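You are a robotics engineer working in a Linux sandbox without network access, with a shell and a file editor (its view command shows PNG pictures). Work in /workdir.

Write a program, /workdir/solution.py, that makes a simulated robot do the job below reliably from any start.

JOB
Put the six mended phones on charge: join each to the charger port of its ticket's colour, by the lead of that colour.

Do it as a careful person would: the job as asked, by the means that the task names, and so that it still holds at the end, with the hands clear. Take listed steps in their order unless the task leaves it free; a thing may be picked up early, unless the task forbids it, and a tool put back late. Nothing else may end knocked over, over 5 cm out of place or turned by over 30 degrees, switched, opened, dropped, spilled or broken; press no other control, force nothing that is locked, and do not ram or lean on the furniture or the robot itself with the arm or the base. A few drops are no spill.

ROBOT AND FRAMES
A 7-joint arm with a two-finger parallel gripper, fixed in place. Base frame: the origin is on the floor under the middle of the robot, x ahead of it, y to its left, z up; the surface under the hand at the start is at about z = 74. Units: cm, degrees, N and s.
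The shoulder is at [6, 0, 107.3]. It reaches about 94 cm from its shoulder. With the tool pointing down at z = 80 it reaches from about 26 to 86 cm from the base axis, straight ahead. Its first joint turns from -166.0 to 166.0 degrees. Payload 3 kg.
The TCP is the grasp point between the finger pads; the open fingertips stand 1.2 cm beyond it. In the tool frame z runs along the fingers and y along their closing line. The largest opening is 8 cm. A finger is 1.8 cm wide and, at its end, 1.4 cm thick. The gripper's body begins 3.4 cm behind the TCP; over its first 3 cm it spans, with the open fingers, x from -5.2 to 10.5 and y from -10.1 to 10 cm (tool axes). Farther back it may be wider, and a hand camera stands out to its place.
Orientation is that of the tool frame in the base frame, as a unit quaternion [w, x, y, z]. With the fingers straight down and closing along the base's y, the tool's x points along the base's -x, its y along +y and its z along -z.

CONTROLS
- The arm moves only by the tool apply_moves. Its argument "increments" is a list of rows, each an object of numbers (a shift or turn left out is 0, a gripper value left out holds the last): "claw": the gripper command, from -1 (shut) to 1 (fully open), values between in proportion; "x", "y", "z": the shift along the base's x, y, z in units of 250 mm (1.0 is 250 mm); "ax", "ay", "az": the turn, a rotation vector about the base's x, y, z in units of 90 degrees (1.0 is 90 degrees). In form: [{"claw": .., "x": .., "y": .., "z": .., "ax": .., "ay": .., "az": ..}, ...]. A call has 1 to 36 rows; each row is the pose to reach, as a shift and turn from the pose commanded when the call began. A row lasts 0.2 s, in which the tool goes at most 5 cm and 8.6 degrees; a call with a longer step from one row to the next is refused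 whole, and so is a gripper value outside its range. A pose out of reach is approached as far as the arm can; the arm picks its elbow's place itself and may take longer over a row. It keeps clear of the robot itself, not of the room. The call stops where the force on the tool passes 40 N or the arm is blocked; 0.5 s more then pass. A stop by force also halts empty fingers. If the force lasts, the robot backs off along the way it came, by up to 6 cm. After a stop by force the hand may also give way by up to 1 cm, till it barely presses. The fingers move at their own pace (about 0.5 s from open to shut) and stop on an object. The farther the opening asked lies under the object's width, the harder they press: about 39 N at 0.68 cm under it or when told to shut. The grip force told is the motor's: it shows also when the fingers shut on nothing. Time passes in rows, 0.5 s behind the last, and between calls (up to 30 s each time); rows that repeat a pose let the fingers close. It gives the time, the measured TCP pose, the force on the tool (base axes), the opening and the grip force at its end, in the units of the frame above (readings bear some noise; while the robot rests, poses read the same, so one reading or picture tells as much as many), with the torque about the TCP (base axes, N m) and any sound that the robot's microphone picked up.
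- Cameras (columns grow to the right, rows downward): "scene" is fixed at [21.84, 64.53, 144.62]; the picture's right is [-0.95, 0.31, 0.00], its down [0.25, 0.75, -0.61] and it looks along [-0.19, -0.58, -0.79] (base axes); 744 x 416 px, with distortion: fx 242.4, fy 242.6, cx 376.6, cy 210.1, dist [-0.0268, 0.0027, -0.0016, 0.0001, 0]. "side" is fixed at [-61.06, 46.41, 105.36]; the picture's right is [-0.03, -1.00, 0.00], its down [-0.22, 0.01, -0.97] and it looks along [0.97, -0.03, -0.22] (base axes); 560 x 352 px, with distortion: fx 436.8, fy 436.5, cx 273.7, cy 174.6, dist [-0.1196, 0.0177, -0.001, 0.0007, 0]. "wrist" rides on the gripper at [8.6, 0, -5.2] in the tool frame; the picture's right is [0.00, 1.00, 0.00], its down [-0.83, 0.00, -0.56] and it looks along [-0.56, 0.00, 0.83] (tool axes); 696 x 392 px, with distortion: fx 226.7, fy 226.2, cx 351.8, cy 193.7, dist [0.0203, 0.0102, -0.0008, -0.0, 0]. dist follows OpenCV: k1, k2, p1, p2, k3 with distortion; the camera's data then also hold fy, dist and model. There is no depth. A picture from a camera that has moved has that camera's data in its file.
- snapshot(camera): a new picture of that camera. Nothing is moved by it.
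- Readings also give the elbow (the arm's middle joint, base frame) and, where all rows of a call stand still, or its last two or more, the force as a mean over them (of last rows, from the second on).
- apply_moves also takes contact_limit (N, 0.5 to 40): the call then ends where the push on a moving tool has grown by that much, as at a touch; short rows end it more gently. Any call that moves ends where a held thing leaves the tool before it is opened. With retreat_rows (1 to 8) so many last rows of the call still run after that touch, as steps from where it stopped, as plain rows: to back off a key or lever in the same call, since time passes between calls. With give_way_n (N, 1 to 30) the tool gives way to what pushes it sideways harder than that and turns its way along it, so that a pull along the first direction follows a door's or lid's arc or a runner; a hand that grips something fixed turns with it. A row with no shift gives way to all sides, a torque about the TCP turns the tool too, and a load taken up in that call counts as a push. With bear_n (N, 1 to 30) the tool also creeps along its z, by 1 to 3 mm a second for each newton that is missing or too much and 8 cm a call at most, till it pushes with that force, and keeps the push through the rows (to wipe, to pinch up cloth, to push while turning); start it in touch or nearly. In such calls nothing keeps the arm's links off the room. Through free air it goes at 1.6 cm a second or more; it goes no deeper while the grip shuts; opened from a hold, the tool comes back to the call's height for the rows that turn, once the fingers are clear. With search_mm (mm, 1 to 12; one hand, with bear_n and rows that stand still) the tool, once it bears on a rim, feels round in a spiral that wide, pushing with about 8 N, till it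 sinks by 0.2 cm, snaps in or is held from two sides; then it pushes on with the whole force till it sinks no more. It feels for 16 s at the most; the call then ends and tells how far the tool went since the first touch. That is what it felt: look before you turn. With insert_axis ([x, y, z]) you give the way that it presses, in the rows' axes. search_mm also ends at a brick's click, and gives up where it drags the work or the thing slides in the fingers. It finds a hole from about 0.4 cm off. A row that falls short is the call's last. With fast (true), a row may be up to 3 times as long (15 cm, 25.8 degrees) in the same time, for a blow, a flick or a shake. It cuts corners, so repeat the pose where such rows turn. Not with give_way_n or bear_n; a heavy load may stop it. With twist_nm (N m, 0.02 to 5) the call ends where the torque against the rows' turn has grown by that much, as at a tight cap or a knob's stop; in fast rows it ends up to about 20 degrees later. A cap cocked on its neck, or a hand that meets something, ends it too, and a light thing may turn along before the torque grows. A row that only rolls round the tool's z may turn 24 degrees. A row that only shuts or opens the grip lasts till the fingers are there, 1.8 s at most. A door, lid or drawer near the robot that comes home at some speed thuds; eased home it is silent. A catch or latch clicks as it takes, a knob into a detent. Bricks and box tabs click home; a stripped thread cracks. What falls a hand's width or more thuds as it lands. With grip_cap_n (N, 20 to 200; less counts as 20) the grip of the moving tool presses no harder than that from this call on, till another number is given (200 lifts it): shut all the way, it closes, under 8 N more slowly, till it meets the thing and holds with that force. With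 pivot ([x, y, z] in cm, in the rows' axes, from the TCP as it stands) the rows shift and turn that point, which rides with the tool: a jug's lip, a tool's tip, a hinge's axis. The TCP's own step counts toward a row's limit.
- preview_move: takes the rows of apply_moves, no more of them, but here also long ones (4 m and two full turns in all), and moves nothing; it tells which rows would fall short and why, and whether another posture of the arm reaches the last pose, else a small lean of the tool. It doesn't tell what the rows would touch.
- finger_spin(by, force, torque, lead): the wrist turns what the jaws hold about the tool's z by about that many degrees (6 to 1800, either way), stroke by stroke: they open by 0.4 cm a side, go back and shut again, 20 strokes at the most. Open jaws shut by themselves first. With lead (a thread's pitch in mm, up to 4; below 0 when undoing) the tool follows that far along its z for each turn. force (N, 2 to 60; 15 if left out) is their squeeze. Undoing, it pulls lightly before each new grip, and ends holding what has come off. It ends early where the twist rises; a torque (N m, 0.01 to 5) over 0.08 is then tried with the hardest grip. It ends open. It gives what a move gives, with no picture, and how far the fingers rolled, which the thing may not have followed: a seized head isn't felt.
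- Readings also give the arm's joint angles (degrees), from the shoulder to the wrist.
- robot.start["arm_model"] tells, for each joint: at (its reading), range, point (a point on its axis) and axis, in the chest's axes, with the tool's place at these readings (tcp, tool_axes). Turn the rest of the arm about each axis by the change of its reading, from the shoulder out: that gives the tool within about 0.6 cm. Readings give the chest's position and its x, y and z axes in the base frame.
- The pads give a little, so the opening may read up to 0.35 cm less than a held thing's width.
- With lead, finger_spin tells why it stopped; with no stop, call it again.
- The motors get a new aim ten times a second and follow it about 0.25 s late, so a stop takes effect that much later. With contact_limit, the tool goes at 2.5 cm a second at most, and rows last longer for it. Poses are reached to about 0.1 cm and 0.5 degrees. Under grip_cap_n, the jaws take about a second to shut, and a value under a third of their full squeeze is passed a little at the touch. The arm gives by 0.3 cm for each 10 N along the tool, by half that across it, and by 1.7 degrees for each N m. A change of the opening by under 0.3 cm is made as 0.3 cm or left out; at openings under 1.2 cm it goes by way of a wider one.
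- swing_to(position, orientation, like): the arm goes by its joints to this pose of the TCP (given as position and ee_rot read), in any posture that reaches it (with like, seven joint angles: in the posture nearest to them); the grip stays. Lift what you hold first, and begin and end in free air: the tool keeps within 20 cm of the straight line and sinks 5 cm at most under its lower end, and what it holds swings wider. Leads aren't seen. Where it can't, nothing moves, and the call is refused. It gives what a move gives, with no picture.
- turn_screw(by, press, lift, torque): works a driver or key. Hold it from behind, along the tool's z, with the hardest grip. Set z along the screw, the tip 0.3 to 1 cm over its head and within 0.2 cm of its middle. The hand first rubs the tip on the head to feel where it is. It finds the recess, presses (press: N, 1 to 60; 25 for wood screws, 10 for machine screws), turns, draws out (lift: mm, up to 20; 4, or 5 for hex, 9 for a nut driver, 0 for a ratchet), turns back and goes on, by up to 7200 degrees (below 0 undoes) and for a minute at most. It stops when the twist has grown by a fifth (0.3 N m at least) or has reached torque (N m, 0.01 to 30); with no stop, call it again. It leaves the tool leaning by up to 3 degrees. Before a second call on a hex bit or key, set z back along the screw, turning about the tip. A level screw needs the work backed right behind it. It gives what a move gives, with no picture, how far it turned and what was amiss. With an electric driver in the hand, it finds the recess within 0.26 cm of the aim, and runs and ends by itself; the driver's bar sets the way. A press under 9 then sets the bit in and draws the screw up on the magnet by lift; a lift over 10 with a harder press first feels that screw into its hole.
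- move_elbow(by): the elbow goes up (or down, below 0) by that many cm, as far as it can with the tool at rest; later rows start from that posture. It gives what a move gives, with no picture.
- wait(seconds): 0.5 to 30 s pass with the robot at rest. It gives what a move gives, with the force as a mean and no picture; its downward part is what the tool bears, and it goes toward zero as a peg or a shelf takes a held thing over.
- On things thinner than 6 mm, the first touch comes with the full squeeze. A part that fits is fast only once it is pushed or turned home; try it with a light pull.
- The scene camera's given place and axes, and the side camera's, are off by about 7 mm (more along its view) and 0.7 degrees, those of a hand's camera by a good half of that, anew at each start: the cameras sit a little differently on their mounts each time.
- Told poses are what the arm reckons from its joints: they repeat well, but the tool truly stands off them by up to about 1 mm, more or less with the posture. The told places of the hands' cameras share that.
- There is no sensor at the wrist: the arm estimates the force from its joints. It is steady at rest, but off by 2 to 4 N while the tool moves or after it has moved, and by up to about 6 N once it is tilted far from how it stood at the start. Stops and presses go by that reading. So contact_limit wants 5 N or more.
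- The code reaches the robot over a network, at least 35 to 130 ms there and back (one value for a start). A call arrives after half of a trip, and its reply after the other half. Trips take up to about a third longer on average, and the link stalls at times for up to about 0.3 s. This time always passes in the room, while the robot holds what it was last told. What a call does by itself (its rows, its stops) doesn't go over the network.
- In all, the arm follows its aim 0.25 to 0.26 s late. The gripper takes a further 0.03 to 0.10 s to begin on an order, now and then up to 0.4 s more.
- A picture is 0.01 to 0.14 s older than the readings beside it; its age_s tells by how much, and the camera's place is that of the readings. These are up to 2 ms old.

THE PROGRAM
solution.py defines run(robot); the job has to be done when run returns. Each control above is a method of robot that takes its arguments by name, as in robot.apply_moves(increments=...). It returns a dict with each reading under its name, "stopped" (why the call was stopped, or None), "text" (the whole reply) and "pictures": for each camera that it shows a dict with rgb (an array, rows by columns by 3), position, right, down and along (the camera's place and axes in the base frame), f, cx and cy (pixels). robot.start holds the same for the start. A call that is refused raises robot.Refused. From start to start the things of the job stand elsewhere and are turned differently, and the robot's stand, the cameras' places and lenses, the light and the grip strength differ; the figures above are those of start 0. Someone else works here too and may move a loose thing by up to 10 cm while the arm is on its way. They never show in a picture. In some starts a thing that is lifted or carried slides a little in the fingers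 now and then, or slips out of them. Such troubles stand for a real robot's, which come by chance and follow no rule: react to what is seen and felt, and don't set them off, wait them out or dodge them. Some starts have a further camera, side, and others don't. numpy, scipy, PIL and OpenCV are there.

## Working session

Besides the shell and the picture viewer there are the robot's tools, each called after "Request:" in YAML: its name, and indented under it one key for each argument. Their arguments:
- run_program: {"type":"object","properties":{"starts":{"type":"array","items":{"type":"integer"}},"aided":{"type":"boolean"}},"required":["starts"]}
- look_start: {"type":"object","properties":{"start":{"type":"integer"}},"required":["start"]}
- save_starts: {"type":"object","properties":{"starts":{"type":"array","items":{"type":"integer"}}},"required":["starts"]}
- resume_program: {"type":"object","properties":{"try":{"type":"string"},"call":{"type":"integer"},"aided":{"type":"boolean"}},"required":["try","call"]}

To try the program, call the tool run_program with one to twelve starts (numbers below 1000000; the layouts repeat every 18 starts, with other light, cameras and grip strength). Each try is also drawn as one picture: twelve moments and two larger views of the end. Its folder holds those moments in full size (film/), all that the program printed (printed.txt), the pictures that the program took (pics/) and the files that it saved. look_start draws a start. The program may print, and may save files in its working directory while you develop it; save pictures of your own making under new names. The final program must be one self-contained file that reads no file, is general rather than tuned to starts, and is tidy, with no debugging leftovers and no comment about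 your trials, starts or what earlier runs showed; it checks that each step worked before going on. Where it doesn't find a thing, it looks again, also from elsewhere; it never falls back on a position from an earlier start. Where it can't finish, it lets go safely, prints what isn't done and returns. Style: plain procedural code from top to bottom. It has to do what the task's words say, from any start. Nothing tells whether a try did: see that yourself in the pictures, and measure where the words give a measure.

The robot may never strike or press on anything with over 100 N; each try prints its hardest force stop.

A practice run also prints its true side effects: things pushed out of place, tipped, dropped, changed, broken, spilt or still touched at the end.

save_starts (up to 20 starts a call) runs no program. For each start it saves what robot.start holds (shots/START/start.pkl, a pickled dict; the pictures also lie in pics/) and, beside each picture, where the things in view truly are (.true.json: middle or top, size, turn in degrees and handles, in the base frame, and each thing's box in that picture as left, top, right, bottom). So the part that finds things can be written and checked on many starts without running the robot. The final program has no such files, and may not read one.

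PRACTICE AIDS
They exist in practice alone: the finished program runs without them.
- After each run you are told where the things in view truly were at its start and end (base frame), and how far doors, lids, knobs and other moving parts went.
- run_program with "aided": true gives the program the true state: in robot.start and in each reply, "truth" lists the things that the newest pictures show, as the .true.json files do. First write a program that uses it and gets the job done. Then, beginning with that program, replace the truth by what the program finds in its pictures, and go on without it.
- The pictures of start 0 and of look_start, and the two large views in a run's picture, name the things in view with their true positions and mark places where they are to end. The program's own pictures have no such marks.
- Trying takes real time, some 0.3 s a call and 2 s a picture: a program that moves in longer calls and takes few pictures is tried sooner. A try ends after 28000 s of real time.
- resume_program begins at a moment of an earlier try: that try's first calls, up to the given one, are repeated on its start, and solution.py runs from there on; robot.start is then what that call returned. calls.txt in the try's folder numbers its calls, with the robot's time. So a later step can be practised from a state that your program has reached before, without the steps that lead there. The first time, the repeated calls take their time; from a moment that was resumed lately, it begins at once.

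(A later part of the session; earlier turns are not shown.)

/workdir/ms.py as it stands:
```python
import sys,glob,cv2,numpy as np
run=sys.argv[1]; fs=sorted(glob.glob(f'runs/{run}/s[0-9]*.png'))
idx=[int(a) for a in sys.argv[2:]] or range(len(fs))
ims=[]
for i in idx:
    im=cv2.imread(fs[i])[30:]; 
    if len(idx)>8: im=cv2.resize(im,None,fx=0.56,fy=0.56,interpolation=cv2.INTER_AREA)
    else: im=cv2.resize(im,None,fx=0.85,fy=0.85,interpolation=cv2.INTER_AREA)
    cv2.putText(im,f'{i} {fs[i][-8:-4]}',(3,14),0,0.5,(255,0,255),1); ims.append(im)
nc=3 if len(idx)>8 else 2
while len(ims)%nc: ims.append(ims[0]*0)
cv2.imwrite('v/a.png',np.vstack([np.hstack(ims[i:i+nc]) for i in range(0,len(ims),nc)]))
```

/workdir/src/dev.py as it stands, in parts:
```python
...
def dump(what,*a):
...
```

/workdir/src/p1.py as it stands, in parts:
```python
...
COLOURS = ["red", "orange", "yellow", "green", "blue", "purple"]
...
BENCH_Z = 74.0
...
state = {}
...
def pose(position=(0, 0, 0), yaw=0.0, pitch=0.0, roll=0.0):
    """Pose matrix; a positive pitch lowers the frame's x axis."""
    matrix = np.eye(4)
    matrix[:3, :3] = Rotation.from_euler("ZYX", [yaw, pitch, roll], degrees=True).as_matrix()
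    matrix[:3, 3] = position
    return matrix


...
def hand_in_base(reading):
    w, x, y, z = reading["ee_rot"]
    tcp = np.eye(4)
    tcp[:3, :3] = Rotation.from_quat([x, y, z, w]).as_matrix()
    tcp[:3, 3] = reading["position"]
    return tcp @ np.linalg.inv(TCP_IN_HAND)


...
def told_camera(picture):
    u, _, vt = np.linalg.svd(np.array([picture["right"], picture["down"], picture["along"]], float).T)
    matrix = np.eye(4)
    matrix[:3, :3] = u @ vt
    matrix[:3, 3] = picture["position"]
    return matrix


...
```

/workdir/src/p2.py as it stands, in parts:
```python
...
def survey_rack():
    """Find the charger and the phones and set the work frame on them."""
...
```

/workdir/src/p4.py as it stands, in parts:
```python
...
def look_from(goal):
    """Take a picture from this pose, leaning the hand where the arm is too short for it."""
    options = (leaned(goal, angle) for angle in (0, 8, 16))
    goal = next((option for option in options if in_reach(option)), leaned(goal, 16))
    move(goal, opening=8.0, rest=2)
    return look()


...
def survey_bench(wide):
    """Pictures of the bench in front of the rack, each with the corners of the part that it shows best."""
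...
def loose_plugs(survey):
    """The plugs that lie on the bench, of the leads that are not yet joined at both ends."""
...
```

Request:
run_program:
  starts: [0,1,2,3]

```text
start 0: the program ran to its end; ended at 1085 s after 759 calls; force stops 0; side effects: none; picture: runs/009_start0/film.png
truly, at the start (base frame, cm): yellow lead middle [13.6, 55.9, 74.2]; wide yellow plug middle [24.9, 61.3, 74.4], turned -77.0 degrees; slim yellow plug middle [26.0, 56.2, 74.3], turned -77.0 degrees; red lead middle [-4.4, 61.1, 74.3]; wide red plug middle [2.2, 71.4, 74.4], turned -41.0 degrees; slim red plug middle [6.0, 68.1, 74.3], turned -45.0 degrees; green lead middle [27.2, 32.8, 74.3]; wide green plug middle [37.1, 40.1, 74.5], turned -66.0 degrees; slim green plug middle [39.5, 35.2, 74.3], turned -65.0 degrees; purple lead middle [6.7, 62.3, 74.3]; wide purple plug middle [16.8, 69.3, 74.4], turned -65.0 degrees; slim purple plug middle [19.1, 64.6, 74.3], turned -65.0 degrees; orange lead middle [47.8, 19.9, 74.2]; wide orange plug middle [50.9, 31.9, 74.4], turned -27.0 degrees; slim orange plug middle [55.5, 29.6, 74.3], turned -27.0 degrees; blue lead middle [29.5, 38.5, 74.3]
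truly, at the end (base frame, cm): yellow lead middle [22.6, 64.8, 76.3]; wide yellow plug middle [34.4, 57.8, 76.4], turned -44.0 degrees; slim yellow plug middle [13.0, 79.3, 76.6], turned -35.0 degrees; red lead middle [26.9, 55.5, 75.6]; wide red plug middle [29.9, 62.2, 76.3], turned -49.0 degrees; slim red plug middle [22.1, 67.9, 74.8], turned -149.0 degrees; green lead middle [24.0, 53.4, 74.7]; wide green plug middle [36.5, 55.7, 76.4], turned -48.0 degrees; slim green plug middle [23.2, 66.4, 74.4], turned -27.0 degrees; purple lead middle [38.2, 40.8, 77.6]; wide purple plug middle [33.6, 51.0, 75.1], turned 138.0 degrees; slim purple plug middle [46.1, 46.1, 76.6], turned -45.0 degrees; orange lead middle [35.9, 43.3, 76.2]; wide orange plug middle [32.2, 60.0, 76.4], turned -44.0 degrees; slim orange plug middle [52.2, 40.0, 76.7], turned -46.0 degrees; blue lead middle [35.3, 40.6, 74.4]
home 7 turns 21

start 1: the program ran to its end; ended at 881 s after 585 calls; force stops 0; side effects: none; picture: runs/009_start1/film.png
truly, at the start (base frame, cm): yellow lead middle [16.6, 45.6, 74.2]; wide yellow plug middle [27.2, 52.0, 74.4], turned -68.0 degrees; slim yellow plug middle [29.0, 47.1, 74.3], turned -72.0 degrees; red lead middle [1.9, 49.4, 74.1]; wide red plug middle [5.3, 61.2, 74.4], turned -27.0 degrees; slim red plug middle [9.9, 59.0, 74.3], turned -29.0 degrees; green lead middle [33.8, 26.9, 74.2]; wide green plug middle [42.1, 36.0, 74.4], turned -55.0 degrees; slim green plug middle [45.1, 31.8, 74.3], turned -55.0 degrees; purple lead middle [10.5, 51.0, 74.3]; wide purple plug middle [19.3, 59.8, 74.4], turned -51.0 degrees; slim purple plug middle [21.7, 55.9, 74.3], turned -57.0 degrees; orange lead middle [43.4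, 25.8, 74.2]; wide orange plug middle [51.4, 35.8, 74.4], turned -60.0 degrees; slim orange plug middle [54.0, 31.3, 74.3], turned -60.0 degrees; blue lead middle [34.1, 35.0, 74.2]
truly, at the end (base frame, cm): yellow lead middle [22.3, 59.4, 75.8]; wide yellow plug middle [37.9, 54.2, 76.3], turned -44.0 degrees; slim yellow plug middle [16.4, 75.8, 76.6], turned -37.0 degrees; red lead middle [20.6, 57.1, 75.4]; wide red plug middle [33.6, 58.7, 76.4], turned -45.0 degrees; slim red plug middle [22.5, 69.9, 76.6], turned -43.0 degrees; green lead middle [27.4, 50.4, 75.0]; wide green plug middle [40.1, 52.0, 76.3], turned -44.0 degrees; slim green plug middle [28.6, 63.6, 76.6], turned -35.0 degrees; purple lead middle [38.3, 37.0, 75.1]; wide purple plug middle [44.5, 47.7, 76.4], turned -45.0 degrees; slim purple plug middle [49.6, 42.7, 76.6], turned -46.0 degrees; orange lead middle [39.2, 39.3, 75.5]; wide orange plug middle [35.8, 56.5, 76.4], turned -44.0 degrees; slim orange plug middle [55.7, 36.5, 76.6], turned -46.0 degrees; blue lead middle [44.7, 33.7, 75.1]
home 12 turns 15

start 2: the program ran to its end; ended at 1068 s after 726 calls; force stops 0; side effects: none; picture: runs/009_start2/film.png
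truly, at the start (base frame, cm): yellow lead middle [19.7, 44.1, 74.3]; wide yellow plug middle [19.8, 56.5, 74.4], turned -13.0 degrees; slim yellow plug middle [24.9, 55.4, 74.3], turned -11.0 degrees; red lead middle [-4.8, 66.0, 74.4]; wide red plug middle [-1.6, 77.5, 74.4], turned -35.0 degrees; slim red plug middle [3.6, 75.8, 74.3], turned -31.0 degrees; green lead middle [30.0, 31.3, 74.2]; wide green plug middle [37.3, 41.4, 74.4], turned -48.0 degrees; slim green plug middle [40.7, 37.5, 74.3], turned -48.0 degrees; purple lead middle [-3.5, 61.4, 74.2]; wide purple plug middle [7.0, 68.6, 74.4], turned -67.0 degrees; slim purple plug middle [8.5, 63.6, 74.3], turned -65.0 degrees; orange lead middle [46.9, 16.1, 74.2]; wide orange plug middle [46.5, 28.6, 74.4], turned -10.0 degrees; slim orange plug middle [51.6, 27.6, 74.3], turned -10.0 degrees; blue lead middle [18.7, 41.5, 74.4]
truly, at the end (base frame, cm): yellow lead middle [24.7, 44.9, 74.7]; wide yellow plug middle [27.4, 57.7, 76.4], turned -41.0 degrees; slim yellow plug middle [31.0, 53.7, 74.3], turned 1.0 degrees; red lead middle [9.8, 60.8, 75.2]; wide red plug middle [22.9, 62.3, 76.4], turned -48.0 degrees; slim red plug middle [11.8, 73.5, 76.6], turned -44.0 degrees; green lead middle [16.8, 54.2, 75.0]; wide green plug middle [29.5, 55.6, 76.3], turned -44.0 degrees; slim green plug middle [17.9, 67.4, 76.6], turned -43.0 degrees; purple lead middle [27.7, 40.6, 75.1]; wide purple plug middle [33.9, 51.3, 76.4], turned -45.0 degrees; slim purple plug middle [39.1, 46.2, 76.6], turned -46.0 degrees; orange lead middle [28.2, 43.0, 75.5]; wide orange plug middle [25.2, 59.9, 76.4], turned -41.0 degrees; slim orange plug middle [45.1, 40.0, 76.6], turned -46.0 degrees; blue lead middle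 [34.2, 37.0, 74.8]
home 11 turns 21

start 3: the program ran to its end; ended at 1131 s after 765 calls; force stops 0; side effects: none; picture: runs/009_start3/film.png
truly, at the start (base frame, cm): yellow lead middle [12.6, 51.3, 74.2]; wide yellow plug middle [22.6, 59.4, 74.4], turned -59.0 degrees; slim yellow plug middle [24.0, 54.8, 74.3], turned -63.0 degrees; red lead middle [5.8, 63.0, 74.3]; wide red plug middle [5.7, 75.5, 74.4], turned -11.0 degrees; slim red plug middle [10.7, 74.4, 74.3], turned -12.0 degrees; green lead middle [34.5, 25.6, 74.2]; wide green plug middle [37.4, 37.6, 74.4], turned -26.0 degrees; slim green plug middle [42.1, 35.4, 74.3], turned -26.0 degrees; purple lead middle [8.3, 57.1, 74.3]; wide purple plug middle [15.5, 67.2, 74.4], turned -44.0 degrees; slim purple plug middle [19.0, 63.4, 74.3], turned -48.0 degrees; orange lead middle [42.9, 23.6, 74.2]; wide orange plug middle [47.9, 35.0, 74.4], turned -36.0 degrees; slim orange plug middle [52.1, 31.9, 74.3], turned -36.0 degrees; blue lead middle [20.4, 47.2, 74.2]
truly, at the end (base frame, cm): yellow lead middle [29.8, 47.0, 74.6]; wide yellow plug middle [34.4, 57.7, 76.3], turned -41.0 degrees; slim yellow plug middle [27.4, 57.4, 74.3], turned 29.0 degrees; red lead middle [23.4, 57.0, 74.5]; wide red plug middle [25.9, 63.7, 74.6], turned -4.0 degrees; slim red plug middle [18.4, 69.3, 74.4], turned -10.0 degrees; green lead middle [29.0, 53.0, 75.5]; wide green plug middle [36.6, 55.7, 76.4], turned -45.0 degrees; slim green plug middle [25.0, 67.2, 76.6], turned -38.0 degrees; purple lead middle [33.7, 49.7, 75.6]; wide purple plug middle [40.9, 51.2, 76.4], turned -45.0 degrees; slim purple plug middle [45.9, 46.3, 76.6], turned -53.0 degrees; orange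 lead middle [36.1, 43.0, 75.4]; wide orange plug middle [32.2, 60.0, 76.4], turned -44.0 degrees; slim orange plug middle [52.2, 40.1, 76.6], turned -46.0 degrees; blue lead middle [40.2, 38.3, 75.4]
home 11 turns 21
```

```bash
cd /workdir; python lg.py 009_start{0,1,2,3} | cut -c1-260
```

```text
== 009_start0
0 Wgreen / 12 [-11.8 -12.9 0.4] [-20 0 0] w11 |I z0.55 p-2 r20 s0.86 |H dx0.01 dz-0.04 p5 r0 s0.58 c0.0 g1.51 w |OK 17N gap0.2
1 Sgreen / 11 [-13.7 -18.8 0.3] [-20 0 0] w17 |H dx0.02 dz-0.02 p2 r-1 s0.49 c0.0 g1.1 w |OK 10N gap0.1
2 Spurple / 9 [-7.3 17.2 0.3] [-20 0 0] w23 |I z0.48 p-6 r-36 s0.88 |H dx0.00 dz-0.06 p6 r-1 s0.57 c0.0 g1.1 w |OK 9N gap0.11
3 Wpurple / 7 [-4.6 20.4 0.4] [50 0 0] w29 |I z0.56 p5 r-4 s0.92 |OK 15N gap0.06
4 Sred / 7 [-11.7 8.8 0.3] [80 0 0] w35 |I z0.69 p6 r-2 s0.76 |P11.79 e2.75 h-0.3 |DP[67.3 69.9 73.9 78.0 85.2 89.4 96.5 98.1 85.1 74.4 60.2 52.5 57.8 57.3 53.3 53.2 49.8 48.1 46.7 43.3] 10.8 |H dx-1.19 dz0.15 p1 r1 s0.64 c0.0 g1.16 w |put down [-10 23.6 0]
5 Wred / 7 [-20.9 23.4 0.4] [100 0 0] w43 |OK 20N gap0.08
6 Sred / 6 [-10.4 21.8 0.3] [60 0 0] w49 |I z0.52 p7 r0 s0.92 |H dx0.05 dz-0.02 p-0 r-0 s0.49 c0.0 g1.16 w |OK 8N gap-0.01
7 Wyellow / 5 [-5.2 10.7 0.4] [-30 0 0] w55 |P1.11 e-0.5 h-0.5 |STOP[-2.89 1.55 2.63] |landed 0.0 [0.03 -0.01 0.41] |OK 9N gap-0.01
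8 Syellow / 4 [-2 5 0.3] [-10 0 0] w61 |I z0.43 p-3 r-23 s0.9 |P7.75 e-2.25 h-0.91 |DP[26.1 37.7 54.3 65.0 68.5 69.0 65.3 54.1 44.2 38.4 36.1 46.7 55.0 60.9 62.2 52.3 45.9 41.6 37.7 37.1] 6.8 |STOP[-4.4 5.3 0.28] |STOP[-4.48 5.22 1.57]
9 Syellow / 4 [-2.2 4.8 0.3] [0 0 0] w68 |I z0.44 p-3 r40 s0.92 |P4.03 e-1.75 h-0.91 |DP[39.1 59.7 76.8 86.7 85.7 71.0 56.3 44.9 38.6 41.3 45.0 56.2 62.4 62.4 65.6 62.6 60.7 56.8 56.4 52.1] 3.0 |OK 10N gap0.09
10 Worange / 3 [-7.9 -28.4 0.4] [20 0 0] w76 |I z0.49 p-3 r17 s0.89 |OK 13N gap-0.02
11 Sorange / 3 [-7.6 -25.5 0.3] [-60 0 0] w82 |OK 10N gap0.02
12 Sblue / 1 [-7.8 -1.1 0.3] [110 0 0] w88 |I z1.14 p-1 r83 s0.41 |P12.23 e-2.5 h-0.91 |DP[15.6 12.3 8.6 8.2 11.9 16.8 21.8 27.4 33.3 41.0 49.7 158.3 365.6 565.8 763.2] 11.2 |drag [-5.5 -5.7] [-3.2 -5.1 -0] 5.0 |G0.26 |STOP[-6.55 -7.95 0.36] |PULLED wide purpl
13 Sblue / 2 [-6.1 -7.4 0.3] [-90 0 0] w95 |I z0.83 p-7 r-44 s0.51 |I z0.58 p-9 r-42 s0.85 |P34.87 e3.5 h-0.3 |DP[84.1 92.2 100.8 102.2 100.9 98.3 92.3 89.5 93.0 92.8 87.8 85.3 80.0 75.5 73.9 65.9 61.7 55.0 44.1 37.7] 33.9 |STOP[-5.82 -26.45 8.98] |H dx-0.52 d
14 Sred / 5 [-1.7 17.2 0.3] [100 0 0] w105 |I z0.87 p-1 r-51 s0.18 |I z1.27 p35 r-48 s0.84 |P70.79 e-1.5 h-0.91 |DP[] 69.8 |STOP[-2.48 15.86 2.63]
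15 Sred / 5 [-1.5 17.3 0.3] [90 0 0] w114 |I z1.1 p30 r-39 s0.86 |P96.51 e-1.75 h-0.91 |DP[78.9 56.2 52.0 44.5 36.0 33.2 35.5 39.7 38.8 36.2 34.6 32.2 29.7 27.1 23.0 21.4 19.6 18.4 17.8 17.7] 95.5 |drag [-9.7 8.8] [-5.8 1.5 -0] 2.3 |G0.29 |STOP[-11.04 9.31 0.3
16 Wpurple / 5 [-6 -20.5 0.8] [-10 0 90] w121 |not there [{'wide': 0.5, 'slim': 0.77}, {'wide': 0.29, 'slim': 0.52}, 
17 Wpurple / 5 [-6 -20.5 0.8] [-10 0 90] w126 |I z0.2 p6 r-65 s0.5 |P4.72 e-2.5 h-0.5 |DP[30.4 41.9 58.4 60.5 51.8 57.2 68.9 79.9 90.6 90.9 87.8 90.9 83.7 67.1 50.8 43.6 44.4 37.3 23.9] 3.7 |put down [-8.8 -11.2 0] |STOP[-6.52 -18.77 4.89] |PULLED slim orange 
18 Sorange / 6 [-2.2 -15.2 0.3] [-10 0 0] w133 |I z0.45 p-2 r23 s0.9 |FAIL 23N gap0.64 |OK 8N gap0.12
19 Spurple / 5 [-9.4 -11.8 0.3] [30 0 0] w140 |OK 9N gap-0.01
20 Wblue / 3 [-2.5 -0.3 0.8] [20 0 90] w146 |not there [{'wide': 0.33, 'slim': 0.44}, {'wide': 0.31, 'slim': 0.43}]
21 Wblue / 3 [-2.5 -0.3 0.8] [10 0 90] w151 |not there [{'wide': 0.47, 'slim': 0.62}, {'wide': 0.46, 'slim': 0.63},
== 009_start1
0 Wgreen / 12 [-11.2 -14.3 0.4] [-10 0 0] w10 |P2.46 e2.75 h-0.2 |OK 15N gap0.09
1 Sgreen / 11 [-11.8 -19.5 0.3] [-20 0 0] w16 |P5.43 e2.25 h-0.91 |DP[12.5 6.6 3.8 1.4 0.7 0.4 0.4 0.4 0.5 0.5 0.7 0.7 0.8 0.8 0.8 0.9 1.0 1.0 1.1 1.1] 4.4 |drag [-17 -17.3] [-2.2 3.3 -0] 0.1 |G0.23
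2 Sgreen / 11 [-14.5 -17.3 0.3] [-30 0 0] w23 |I z0.45 p-4 r25 s0.9 |H dx0.03 dz-0.03 p5 r0 s0.6 c0.0 g1.12 w |OK 10N gap0.09
3 Sblue / 10 [-3.5 -10.4 0.3] [20 0 0] w29 |OK 8N gap-0.11
4 Wblue / 9 [-4.4 -6.2 0.4] [60 0 0] w35 |I z0.48 p-1 r14 s0.91 |OK 14N gap-0.04
5 Spurple / 8 [-11.4 14.1 0.3] [-10 0 0] w41 |H dx-0.10 dz-0.05 p-6 r0 s0.74 c0.0 g1.12 w |STOP[-2.14 -14.93 2.64] |landed 0.0 [0.05 -0.01 0.2] |FAIL 23N gap0.62 |STOP[-1.98 -14.92 2.6] |landed 0.0 [0.1 0 0.09] |OK 9N gap0.14
6 Wpurple / 7 [-10.2 16.7 0.4] [70 0 0] w48 |landed 0.0 [0.02 -0.01 0.08] |STOP[-2.61 -7.55 2.63] |landed 0.2 [0.03 0.11 0.43] |OK 14N gap-0.04
7 Wyellow / 6 [-10.5 7.5 0.4] [-20 0 0] w54 |STOP[-2.56 1.61 2.57] |landed 0.0 [0.02 0.01 0.42] |OK 15N gap0.18
8 Syellow / 5 [-6.6 -3.1 0.3] [-20 0 0] w60 |I z0.37 p-2 r19 s0.92 |P6.15 e-2.75 h-0.91 |DP[4.3 1.2 0.3 0.2 0.2 0.3 0.4 0.4 0.5 0.5 0.6 0.7 0.7 0.8 0.8 0.9 1.0 1.0 1.1 1.1] 5.2 |drag [-10.6 -2] [-5.8 1.6 -0] 0.0 |G0.2
9 Syellow / 5 [-10.6 -5.1 0.3] [-40 0 0] w67 |I z0.46 p-3 r24 s0.9 |landed 0.0 [0.05 -0.07 0.09] |OK 9N gap0.1
10 Worange / 4 [-4.8 -21 0.4] [-10 0 0] w73 |I z0.49 p-2 r16 s0.87 |STOP[-2.59 4.63 2.59] |landed 0.0 [0.09 -0.11 0.41] |OK 15N gap0.03
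11 Sorange / 3 [-2.5 -25.8 0.3] [-60 0 0] w79 |I z0.43 p-3 r-37 s0.92 |P3.53 e-2.0 h-0.91 |DP[0.0 0.1 0.1 0.2 0.2 0.3 0.4 0.4 0.5 0.5 0.6 0.7 0.7 0.8 0.8 0.9 1.0 1.0 1.3 1.5] 2.5 |drag [-3.9 -23.4] [-4.8 3.6 -0] 0.1 |G0.33
12 Sorange / 3 [-7.3 -22.2 0.3] [-60 0 0] w86 |I z0.58 p-0 r-24 s0.9 |STOP[-2.06 -23.61 2.37] |landed 0.0 [0.09 -0.08 0.13] |STOP[-2.14 -23.37 2.37] |landed 0.2 [0.01 0.16 0.13] |OK 8N gap0.15
13 Sred / 2 [-17.7 24.8 0.3] [20 0 0] w92 |I z0.41 p-2 r-18 s0.9 |OK 9N gap-0.07
14 Wred / 1 [-18.8 32 0.4] [70 0 0] w98 |OK 17N gap0.08
== 009_start2
0 Wgreen / 12 [-5.9 -17.1 0.4] [0 0 0] w10 |OK 25N gap-0.02
1 Sgreen / 11 [-5.7 -22.2 0.3] [-30 0 0] w16 |I z0.46 p-5 r32 s0.89 |H dx-0.03 dz-0.06 p6 r-0 s0.54 c0.0 g1.12 w |OK 9N gap-0.04
2 Sblue / 10 [-7.9 -9.9 0.3] [-10 0 0] w22 |OK 10N gap-0.12
3 Wblue / 9 [-1.8 -5.2 0.4] [40 0 0] w28 |I z0.53 p-3 r16 s0.87 |P5.67 e-2.0 h-0.8 |DP[0.5 1.1 1.4 1.5 4.5 9.0 14.9 19.4 17.8 14.5 11.0 9.8 9.7 11.2 15.6 19.1 20.3 14.8 8.9 4.4] 4.7 |drag [-4.1 -7] [-2.5 -5.4 -0] 1.6 |G0.33
4 Wblue / 9 [-3.7 -10.4 0.4] [30 0 0] w35 |I z0.47 p-2 r16 s0.91 |OK 16N gap0.06
5 Spurple / 8 [-10.4 18.8 0.3] [-20 0 0] w41 |OK 9N gap-0.09
6 Wpurple / 7 [-8.7 18.5 0.4] [70 0 0] w47 |OK 16N gap-0.03
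7 Sred / 6 [-5.2 31 0.3] [20 0 0] w53 |OK 12N gap-0.15
8 Wred / 5 [-7.7 36 0.4] [20 0 0] w59 |I z0.47 p-1 r-14 s0.93 |OK 13N gap0.0
9 Wyellow / 3 [-11.9 -5 0.4] [70 0 0] w65 |I z0.49 p-1 r16 s0.89 |OK 14N gap0.1
10 Syellow / 3 [-2.1 -3.4 0.3] [40 0 0] w71 |I z0.48 p-0 r-2 s0.51 |P32.09 e-2.75 h-0.91 |DP[33.4 26.5 20.3 17.0 18.9 20.3 17.8 14.7 13.9 15.9 17.8 18.8 17.1 16.0 14.5 14.3 14.2 15.2 13.8 10.5] 31.1 |drag [-11.4 -10] [-5.7 -1.8 -0] 3.2 |STOP[-11.48 -9.76 0.34]
11 Syellow / 3 [-1.6 -3.4 0.3] [40 0 0] w78 |I z0.39 p-1 r-2 s0.43 |P37.55 e-2.75 h-0.91 |DP[29.8 23.7 18.8 16.5 18.9 21.6 21.8 19.4 19.1 18.8 18.0 17.6 17.9 16.1 15.2 15.7 16.1 15.5 13.4 9.5] 36.5 |drag [-11.4 -10] [-5.7 -1.9 -0] 3.4 |G0.29 |STOP[-11.63 -9.96
12 Syellow / 3 [-1.6 -3.8 0.3] [-150 0 0] w85 |I z0.62 p-2 r92 s0.23 |I z0.43 p4 r40 s0.39
13 Syellow / 3 [-1.6 -3.8 0.3] [-150 0 0] w92 |I z0.7 p-2 r97 s0.38 |I z0.26 p6 r41 s0.36
14 Worange / 3 [-8.4 -32.8 0.4] [30 0 0] w99 |I z0.5 p-1 r15 s0.89 |OK 10N gap0.1
15 Sorange / 2 [-9.1 -29 0.3] [-70 0 0] w105 |I z0.6 p1 r-24 s0.86 |P3.35 e-2.75 h-0.3 |DP[6.1 4.6 4.0 4.3 5.4 7.1 9.3 10.6 11.6 9.6 7.6 5.0 2.5 1.6 1.6 1.6 1.6 1.7 1.7 2.1] 2.3 |drag [-12.5 -19.9] [-3.8 1.3 -0] 0.8 |G0.23
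16 Sorange / 2 [-12 -26.8 0.3] [-70 0 0] w112 |I z0.56 p3 r-3 s0.89 |P2.53 e-2.75 h-0.3 |DP[4.4 4.5 4.6 6.2 9.4 11.6 11.2 7.0 4.1 1.4 1.2 0.7 1.0 1.2 1.1 1.5 2.5 6.1 12.7 22.4] 1.5 |drag [-14.7 -19] [5.1 3.2 -0] 0.7 |G0.16
17 Sorange / 2 [-12.4 -25.4 0.3] [-80 0 0] w119 |P3.86 e2.5 h-0.3 |DP[7.8 11.7 13.5 9.5 7.1 3.6 1.0 1.1 1.1 1.2 1.3 1.4 1.8 1.7 1.8 3.0 11.0 23.8 31.3 33.7] 2.9 |drag [-13.3 -19.7] [5.5 2.4 -0] 0.3 |G0.23
18 Sorange / 2 [-12.9 -25.4 0.3] [-90 0 0] w126 |I z0.57 p4 r-4 s0.84 |P2.35 e1.5 h-0.3 |OK 8N gap0.1
19 Syellow / 1 [-1.7 -3.8 0.3] [-150 0 0] w132 |I z0.61 p-4 r91 s0.23 |I z0.26 p0 r44 s0.22
20 Syellow / 1 [-1.7 -3.9 0.3] [-150 0 0] w139 |I z0.57 p-1 r86 s0.28 |I z0.71 p-0 r89 s0.33
21 Syellow / 1 [-1.5 -3.7 0.3] [40 0 0] w146 |I z0.6 p-3 r-47 s0.21 |I z0.42 p-4 r86 s0.18
== 009_start3
0 Sblue / 12 [-9.4 -4.6 0.3] [-30 0 0] w11 |OK 9N gap-0.15
1 Wblue / 11 [-6.5 -1.8 0.4] [60 0 0] w17 |OK 16N gap-0.02
2 Spurple / 10 [-8.1 16.4 0.3] [0 0 0] w23 |OK 8N gap0.05
3 Wpurple / 9 [-6.1 21.1 0.4] [60 0 0] w29 |P1.21 e1.5 h-0.2 |OK 11N gap0.06
4 Sred / 8 [-8.8 19 0.3] [70 0 0] w35 |OK 10N gap-0.03
5 Wred / 7 [-14.1 20.5 0.4] [60 0 0] w41 |OK 13N gap0.04
6 Wyellow / 6 [-8.5 11.1 0.4] [-10 0 0] w47 |P26.46 e3.25 h-0.8 |DP[10.1 5.2 2.4 0.5 0.3 0.3 0.4 0.4 0.5 0.5 0.6 0.7 0.7 0.8 0.8 0.9 1.0 1.0 1.1 1.1] 25.5 |drag [-13.6 12.3] [-4.7 3.7 -0] 0.1 |G0.17
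7 Wyellow / 6 [-13.3 14.5 0.4] [-20 0 0] w54 |OK 11N gap0.07
8 Syellow / 5 [-10.2 5.6 0.3] [20 0 0] w60 |I z0.44 p-4 r-30 s0.89 |P13.59 e-0.25 h-0.3 |DP[69.9 83.6 82.7 67.6 50.5 45.0 55.1 58.1 45.2 28.3 16.7 6.0 1.0 0.8 0.8 0.9 1.0 1.0 1.1 1.4] 12.6 |drag [-17.8 0.9] [-4.8 3.6 -0] 2.1 |G0.25
9 Syellow / 5 [-11.5 6.6 0.3] [50 0 0] w67 |STOP[-10.19 10.76 8.66] |STOP[-9.2 13.13 7.86] |STOP[-8.23 14.83 6.85] |put down [-9.6 27.2 0] |STOP[-8.01 15.22 6.43] |STOP[-7.85 15.61 6.05] |STOP[-7.73 16.41 5.36]
10 Syellow / 5 [-8.2 15.1 0.3] [60 0 0] w72 |I z0.44 p-4 r38 s0.7 |P28.96 e3.5 h-0.91 |DP[26.1 13.3 2.6 0.3 0.3 0.3 0.4 1.8 17.4 32.1 33.5 32.3 20.3 6.7 7.2 19.1 24.2 24.3 23.0 4.4] 28.0 |drag [-10 11.2] [-1.5 -3.7 -0] 4.9 |G0.25
11 Syellow / 5 [-9.1 10.4 0.6] [80 0 90] w79 |P24.68 e2.25 h-0.91 |DP[13.0 11.8 11.0 10.6 12.4 13.9 14.7 15.5 15.6 17.3 27.3 46.2 49.0 46.6 36.7 17.2 9.3 13.1 17.1 18.3] 23.7 |drag [-9.9 1.1] [2.4 -5.5 -0] 2.1 |G0.42
12 Wgreen / 5 [-13.4 -14.9 0.4] [20 0 0] w86 |P3.84 e3.5 h-0.2 |DP[14.7 15.6 19.8 29.0 39.7 49.7 49.8 37.8 22.9 8.7 0.6 0.7 0.8 0.8 0.8 0.9 1.0 1.0 1.1 1.1] 2.8 |drag [-20.7 -17.4] [-1.8 -3.6 -0] 2.2 |G0.2
13 Wgreen / 5 [-15.3 -17.8 0.4] [20 0 0] w93 |P2.75 e3.5 h-0.2 |DP[82.0 82.6 62.6 36.1 16.0 4.7 0.4 0.4 0.5 0.5 0.6 0.7 0.8 0.8 0.8 0.9 1.0 1.0 1.1 1.1] 1.7 |drag [-20.6 -19.7] [-3.2 5.1 -0] 2.6 |G0.22
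14 Wgreen / 5 [-18 -13.7 0.4] [10 0 0] w100 |P6.3 e-2.75 h-0.8 |DP[14.6 9.8 4.8 1.5 0.2 0.3 0.4 0.4 0.5 0.5 0.7 0.7 0.7 0.9 0.9 1.0 1.3 1.1 1.2 1.5] 5.3 |drag [-22.6 -14.8] [-2.2 3.3 -0] 3.1 |G0.17
15 Wgreen / 5 [-20.2 -10.2 0.4] [30 0 0] w107 |OK 23N gap-0.04
16 Sgreen / 4 [-11.2 -21.6 0.3] [-30 0 0] w113 |OK 10N gap-0.01
17 Worange / 3 [-7.8 -24.2 0.4] [10 0 0] w119 |I z0.49 p-2 r14 s0.76 |OK 16N gap0.15
18 Sorange / 2 [-4.2 -30.3 0.3] [-70 0 0] w125 |P3.0 e-2.75 h-0.91 |DP[1.4 0.3 0.1 0.2 0.2 0.3 0.4 0.4 0.5 0.5 0.6 0.7 0.7 0.8 0.8 0.9 1.0 1.0 1.1 1.1] 2.0 |drag [-5.3 -26.9] [-1.8 5.7 -0] 0.0 |G0.22
19 Sorange / 2 [-5.1 -25.9 0.3] [-60 0 0] w132 |I z0.48 p-3 r-31 s0.89 |H dx-0.06 dz-0.07 p4 r1 s0.7 c0.0 g1.15 w |OK 9N gap0.04
20 Syellow / 1 [-9.6 0.9 0.6] [20 0 90] w138 |I z1.11 p5 r88 s0.27 |I z0.91 p5 r89 s0.32 |P35.81 e-2.75 h-0.91 |DP[52.5 32.9 17.0 8.4 6.0 5.5 13.0 15.4 13.2 12.0 10.7 0.7 0.8 1.0 1.3 3.8 6.5 8.5 7.7 6.0] 34.8 |drag [-16.2 -2.9] [-5.8 -1.7 -0] 2.2 |G0.22 |STOP[
21 Syellow / 1 [-12.3 -1.1 0.6] [20 0 90] w147 |I z0.44 p-0 r85 s0.3 |I z0.43 p3 r91 s0.32 |P10.39 e-2.0 h-0.91 |DP[19.1 24.3 22.6 21.3 19.8 8.6 5.2 2.5 2.5 2.7 3.5 7.4 11.9 13.0 11.6 5.7 6.8 10.4 20.7 30.8] 9.4 |drag [-17.2 -3.8] [-4.8 3.6 -0] 2.2 |G0.2 |STOP
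```

```bash
cd /workdir && python ms.py 009_start0 0 1 2 3 4 5 6 7 8 9 10 11 12 13 14
```

```text
(no output)
```

View /workdir/v/a.png

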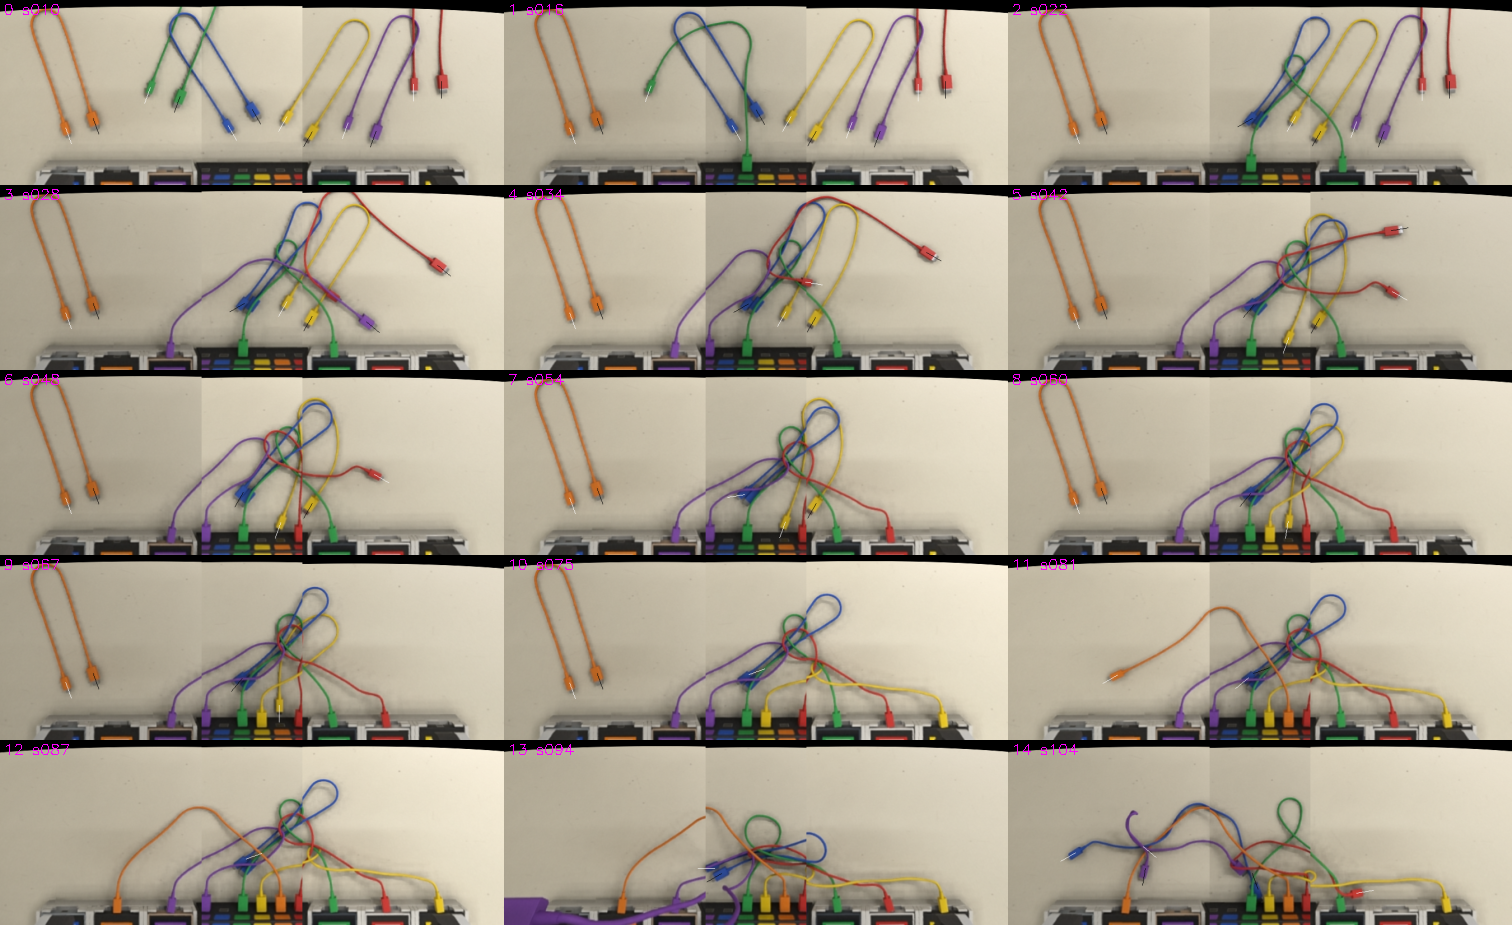

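```bash
cd /workdir && cat src/p1.py src/p2.py src/p3.py src/p4.py src/p5.py src/dev.py > solution.py && cat >> solution.py <<'EOF'

def run(robot):
    state.update(robot=robot, reading=robot.start, frame=pose([0, 0, BENCH_Z]), aim_in_base=hand_in_base(robot.start),
                 home=set(), tries={}, misses=[], mistaken=[[] for _ in COLOURS])
    state["told_mount"] = np.linalg.inv(hand_in_base(robot.start)) @ told_camera(robot.start["pictures"]["wrist"])
    state["mount"] = state["told_mount"]
    survey_rack()
    survey = survey_bench(False)
    dump('survey', survey, loose_plugs(survey))
    for y in (-27, -9, 9, 27):
        look_from(pose([-17, y, 14], 0, 22))
    print('x')
EOF
```

```text
(no output)
```

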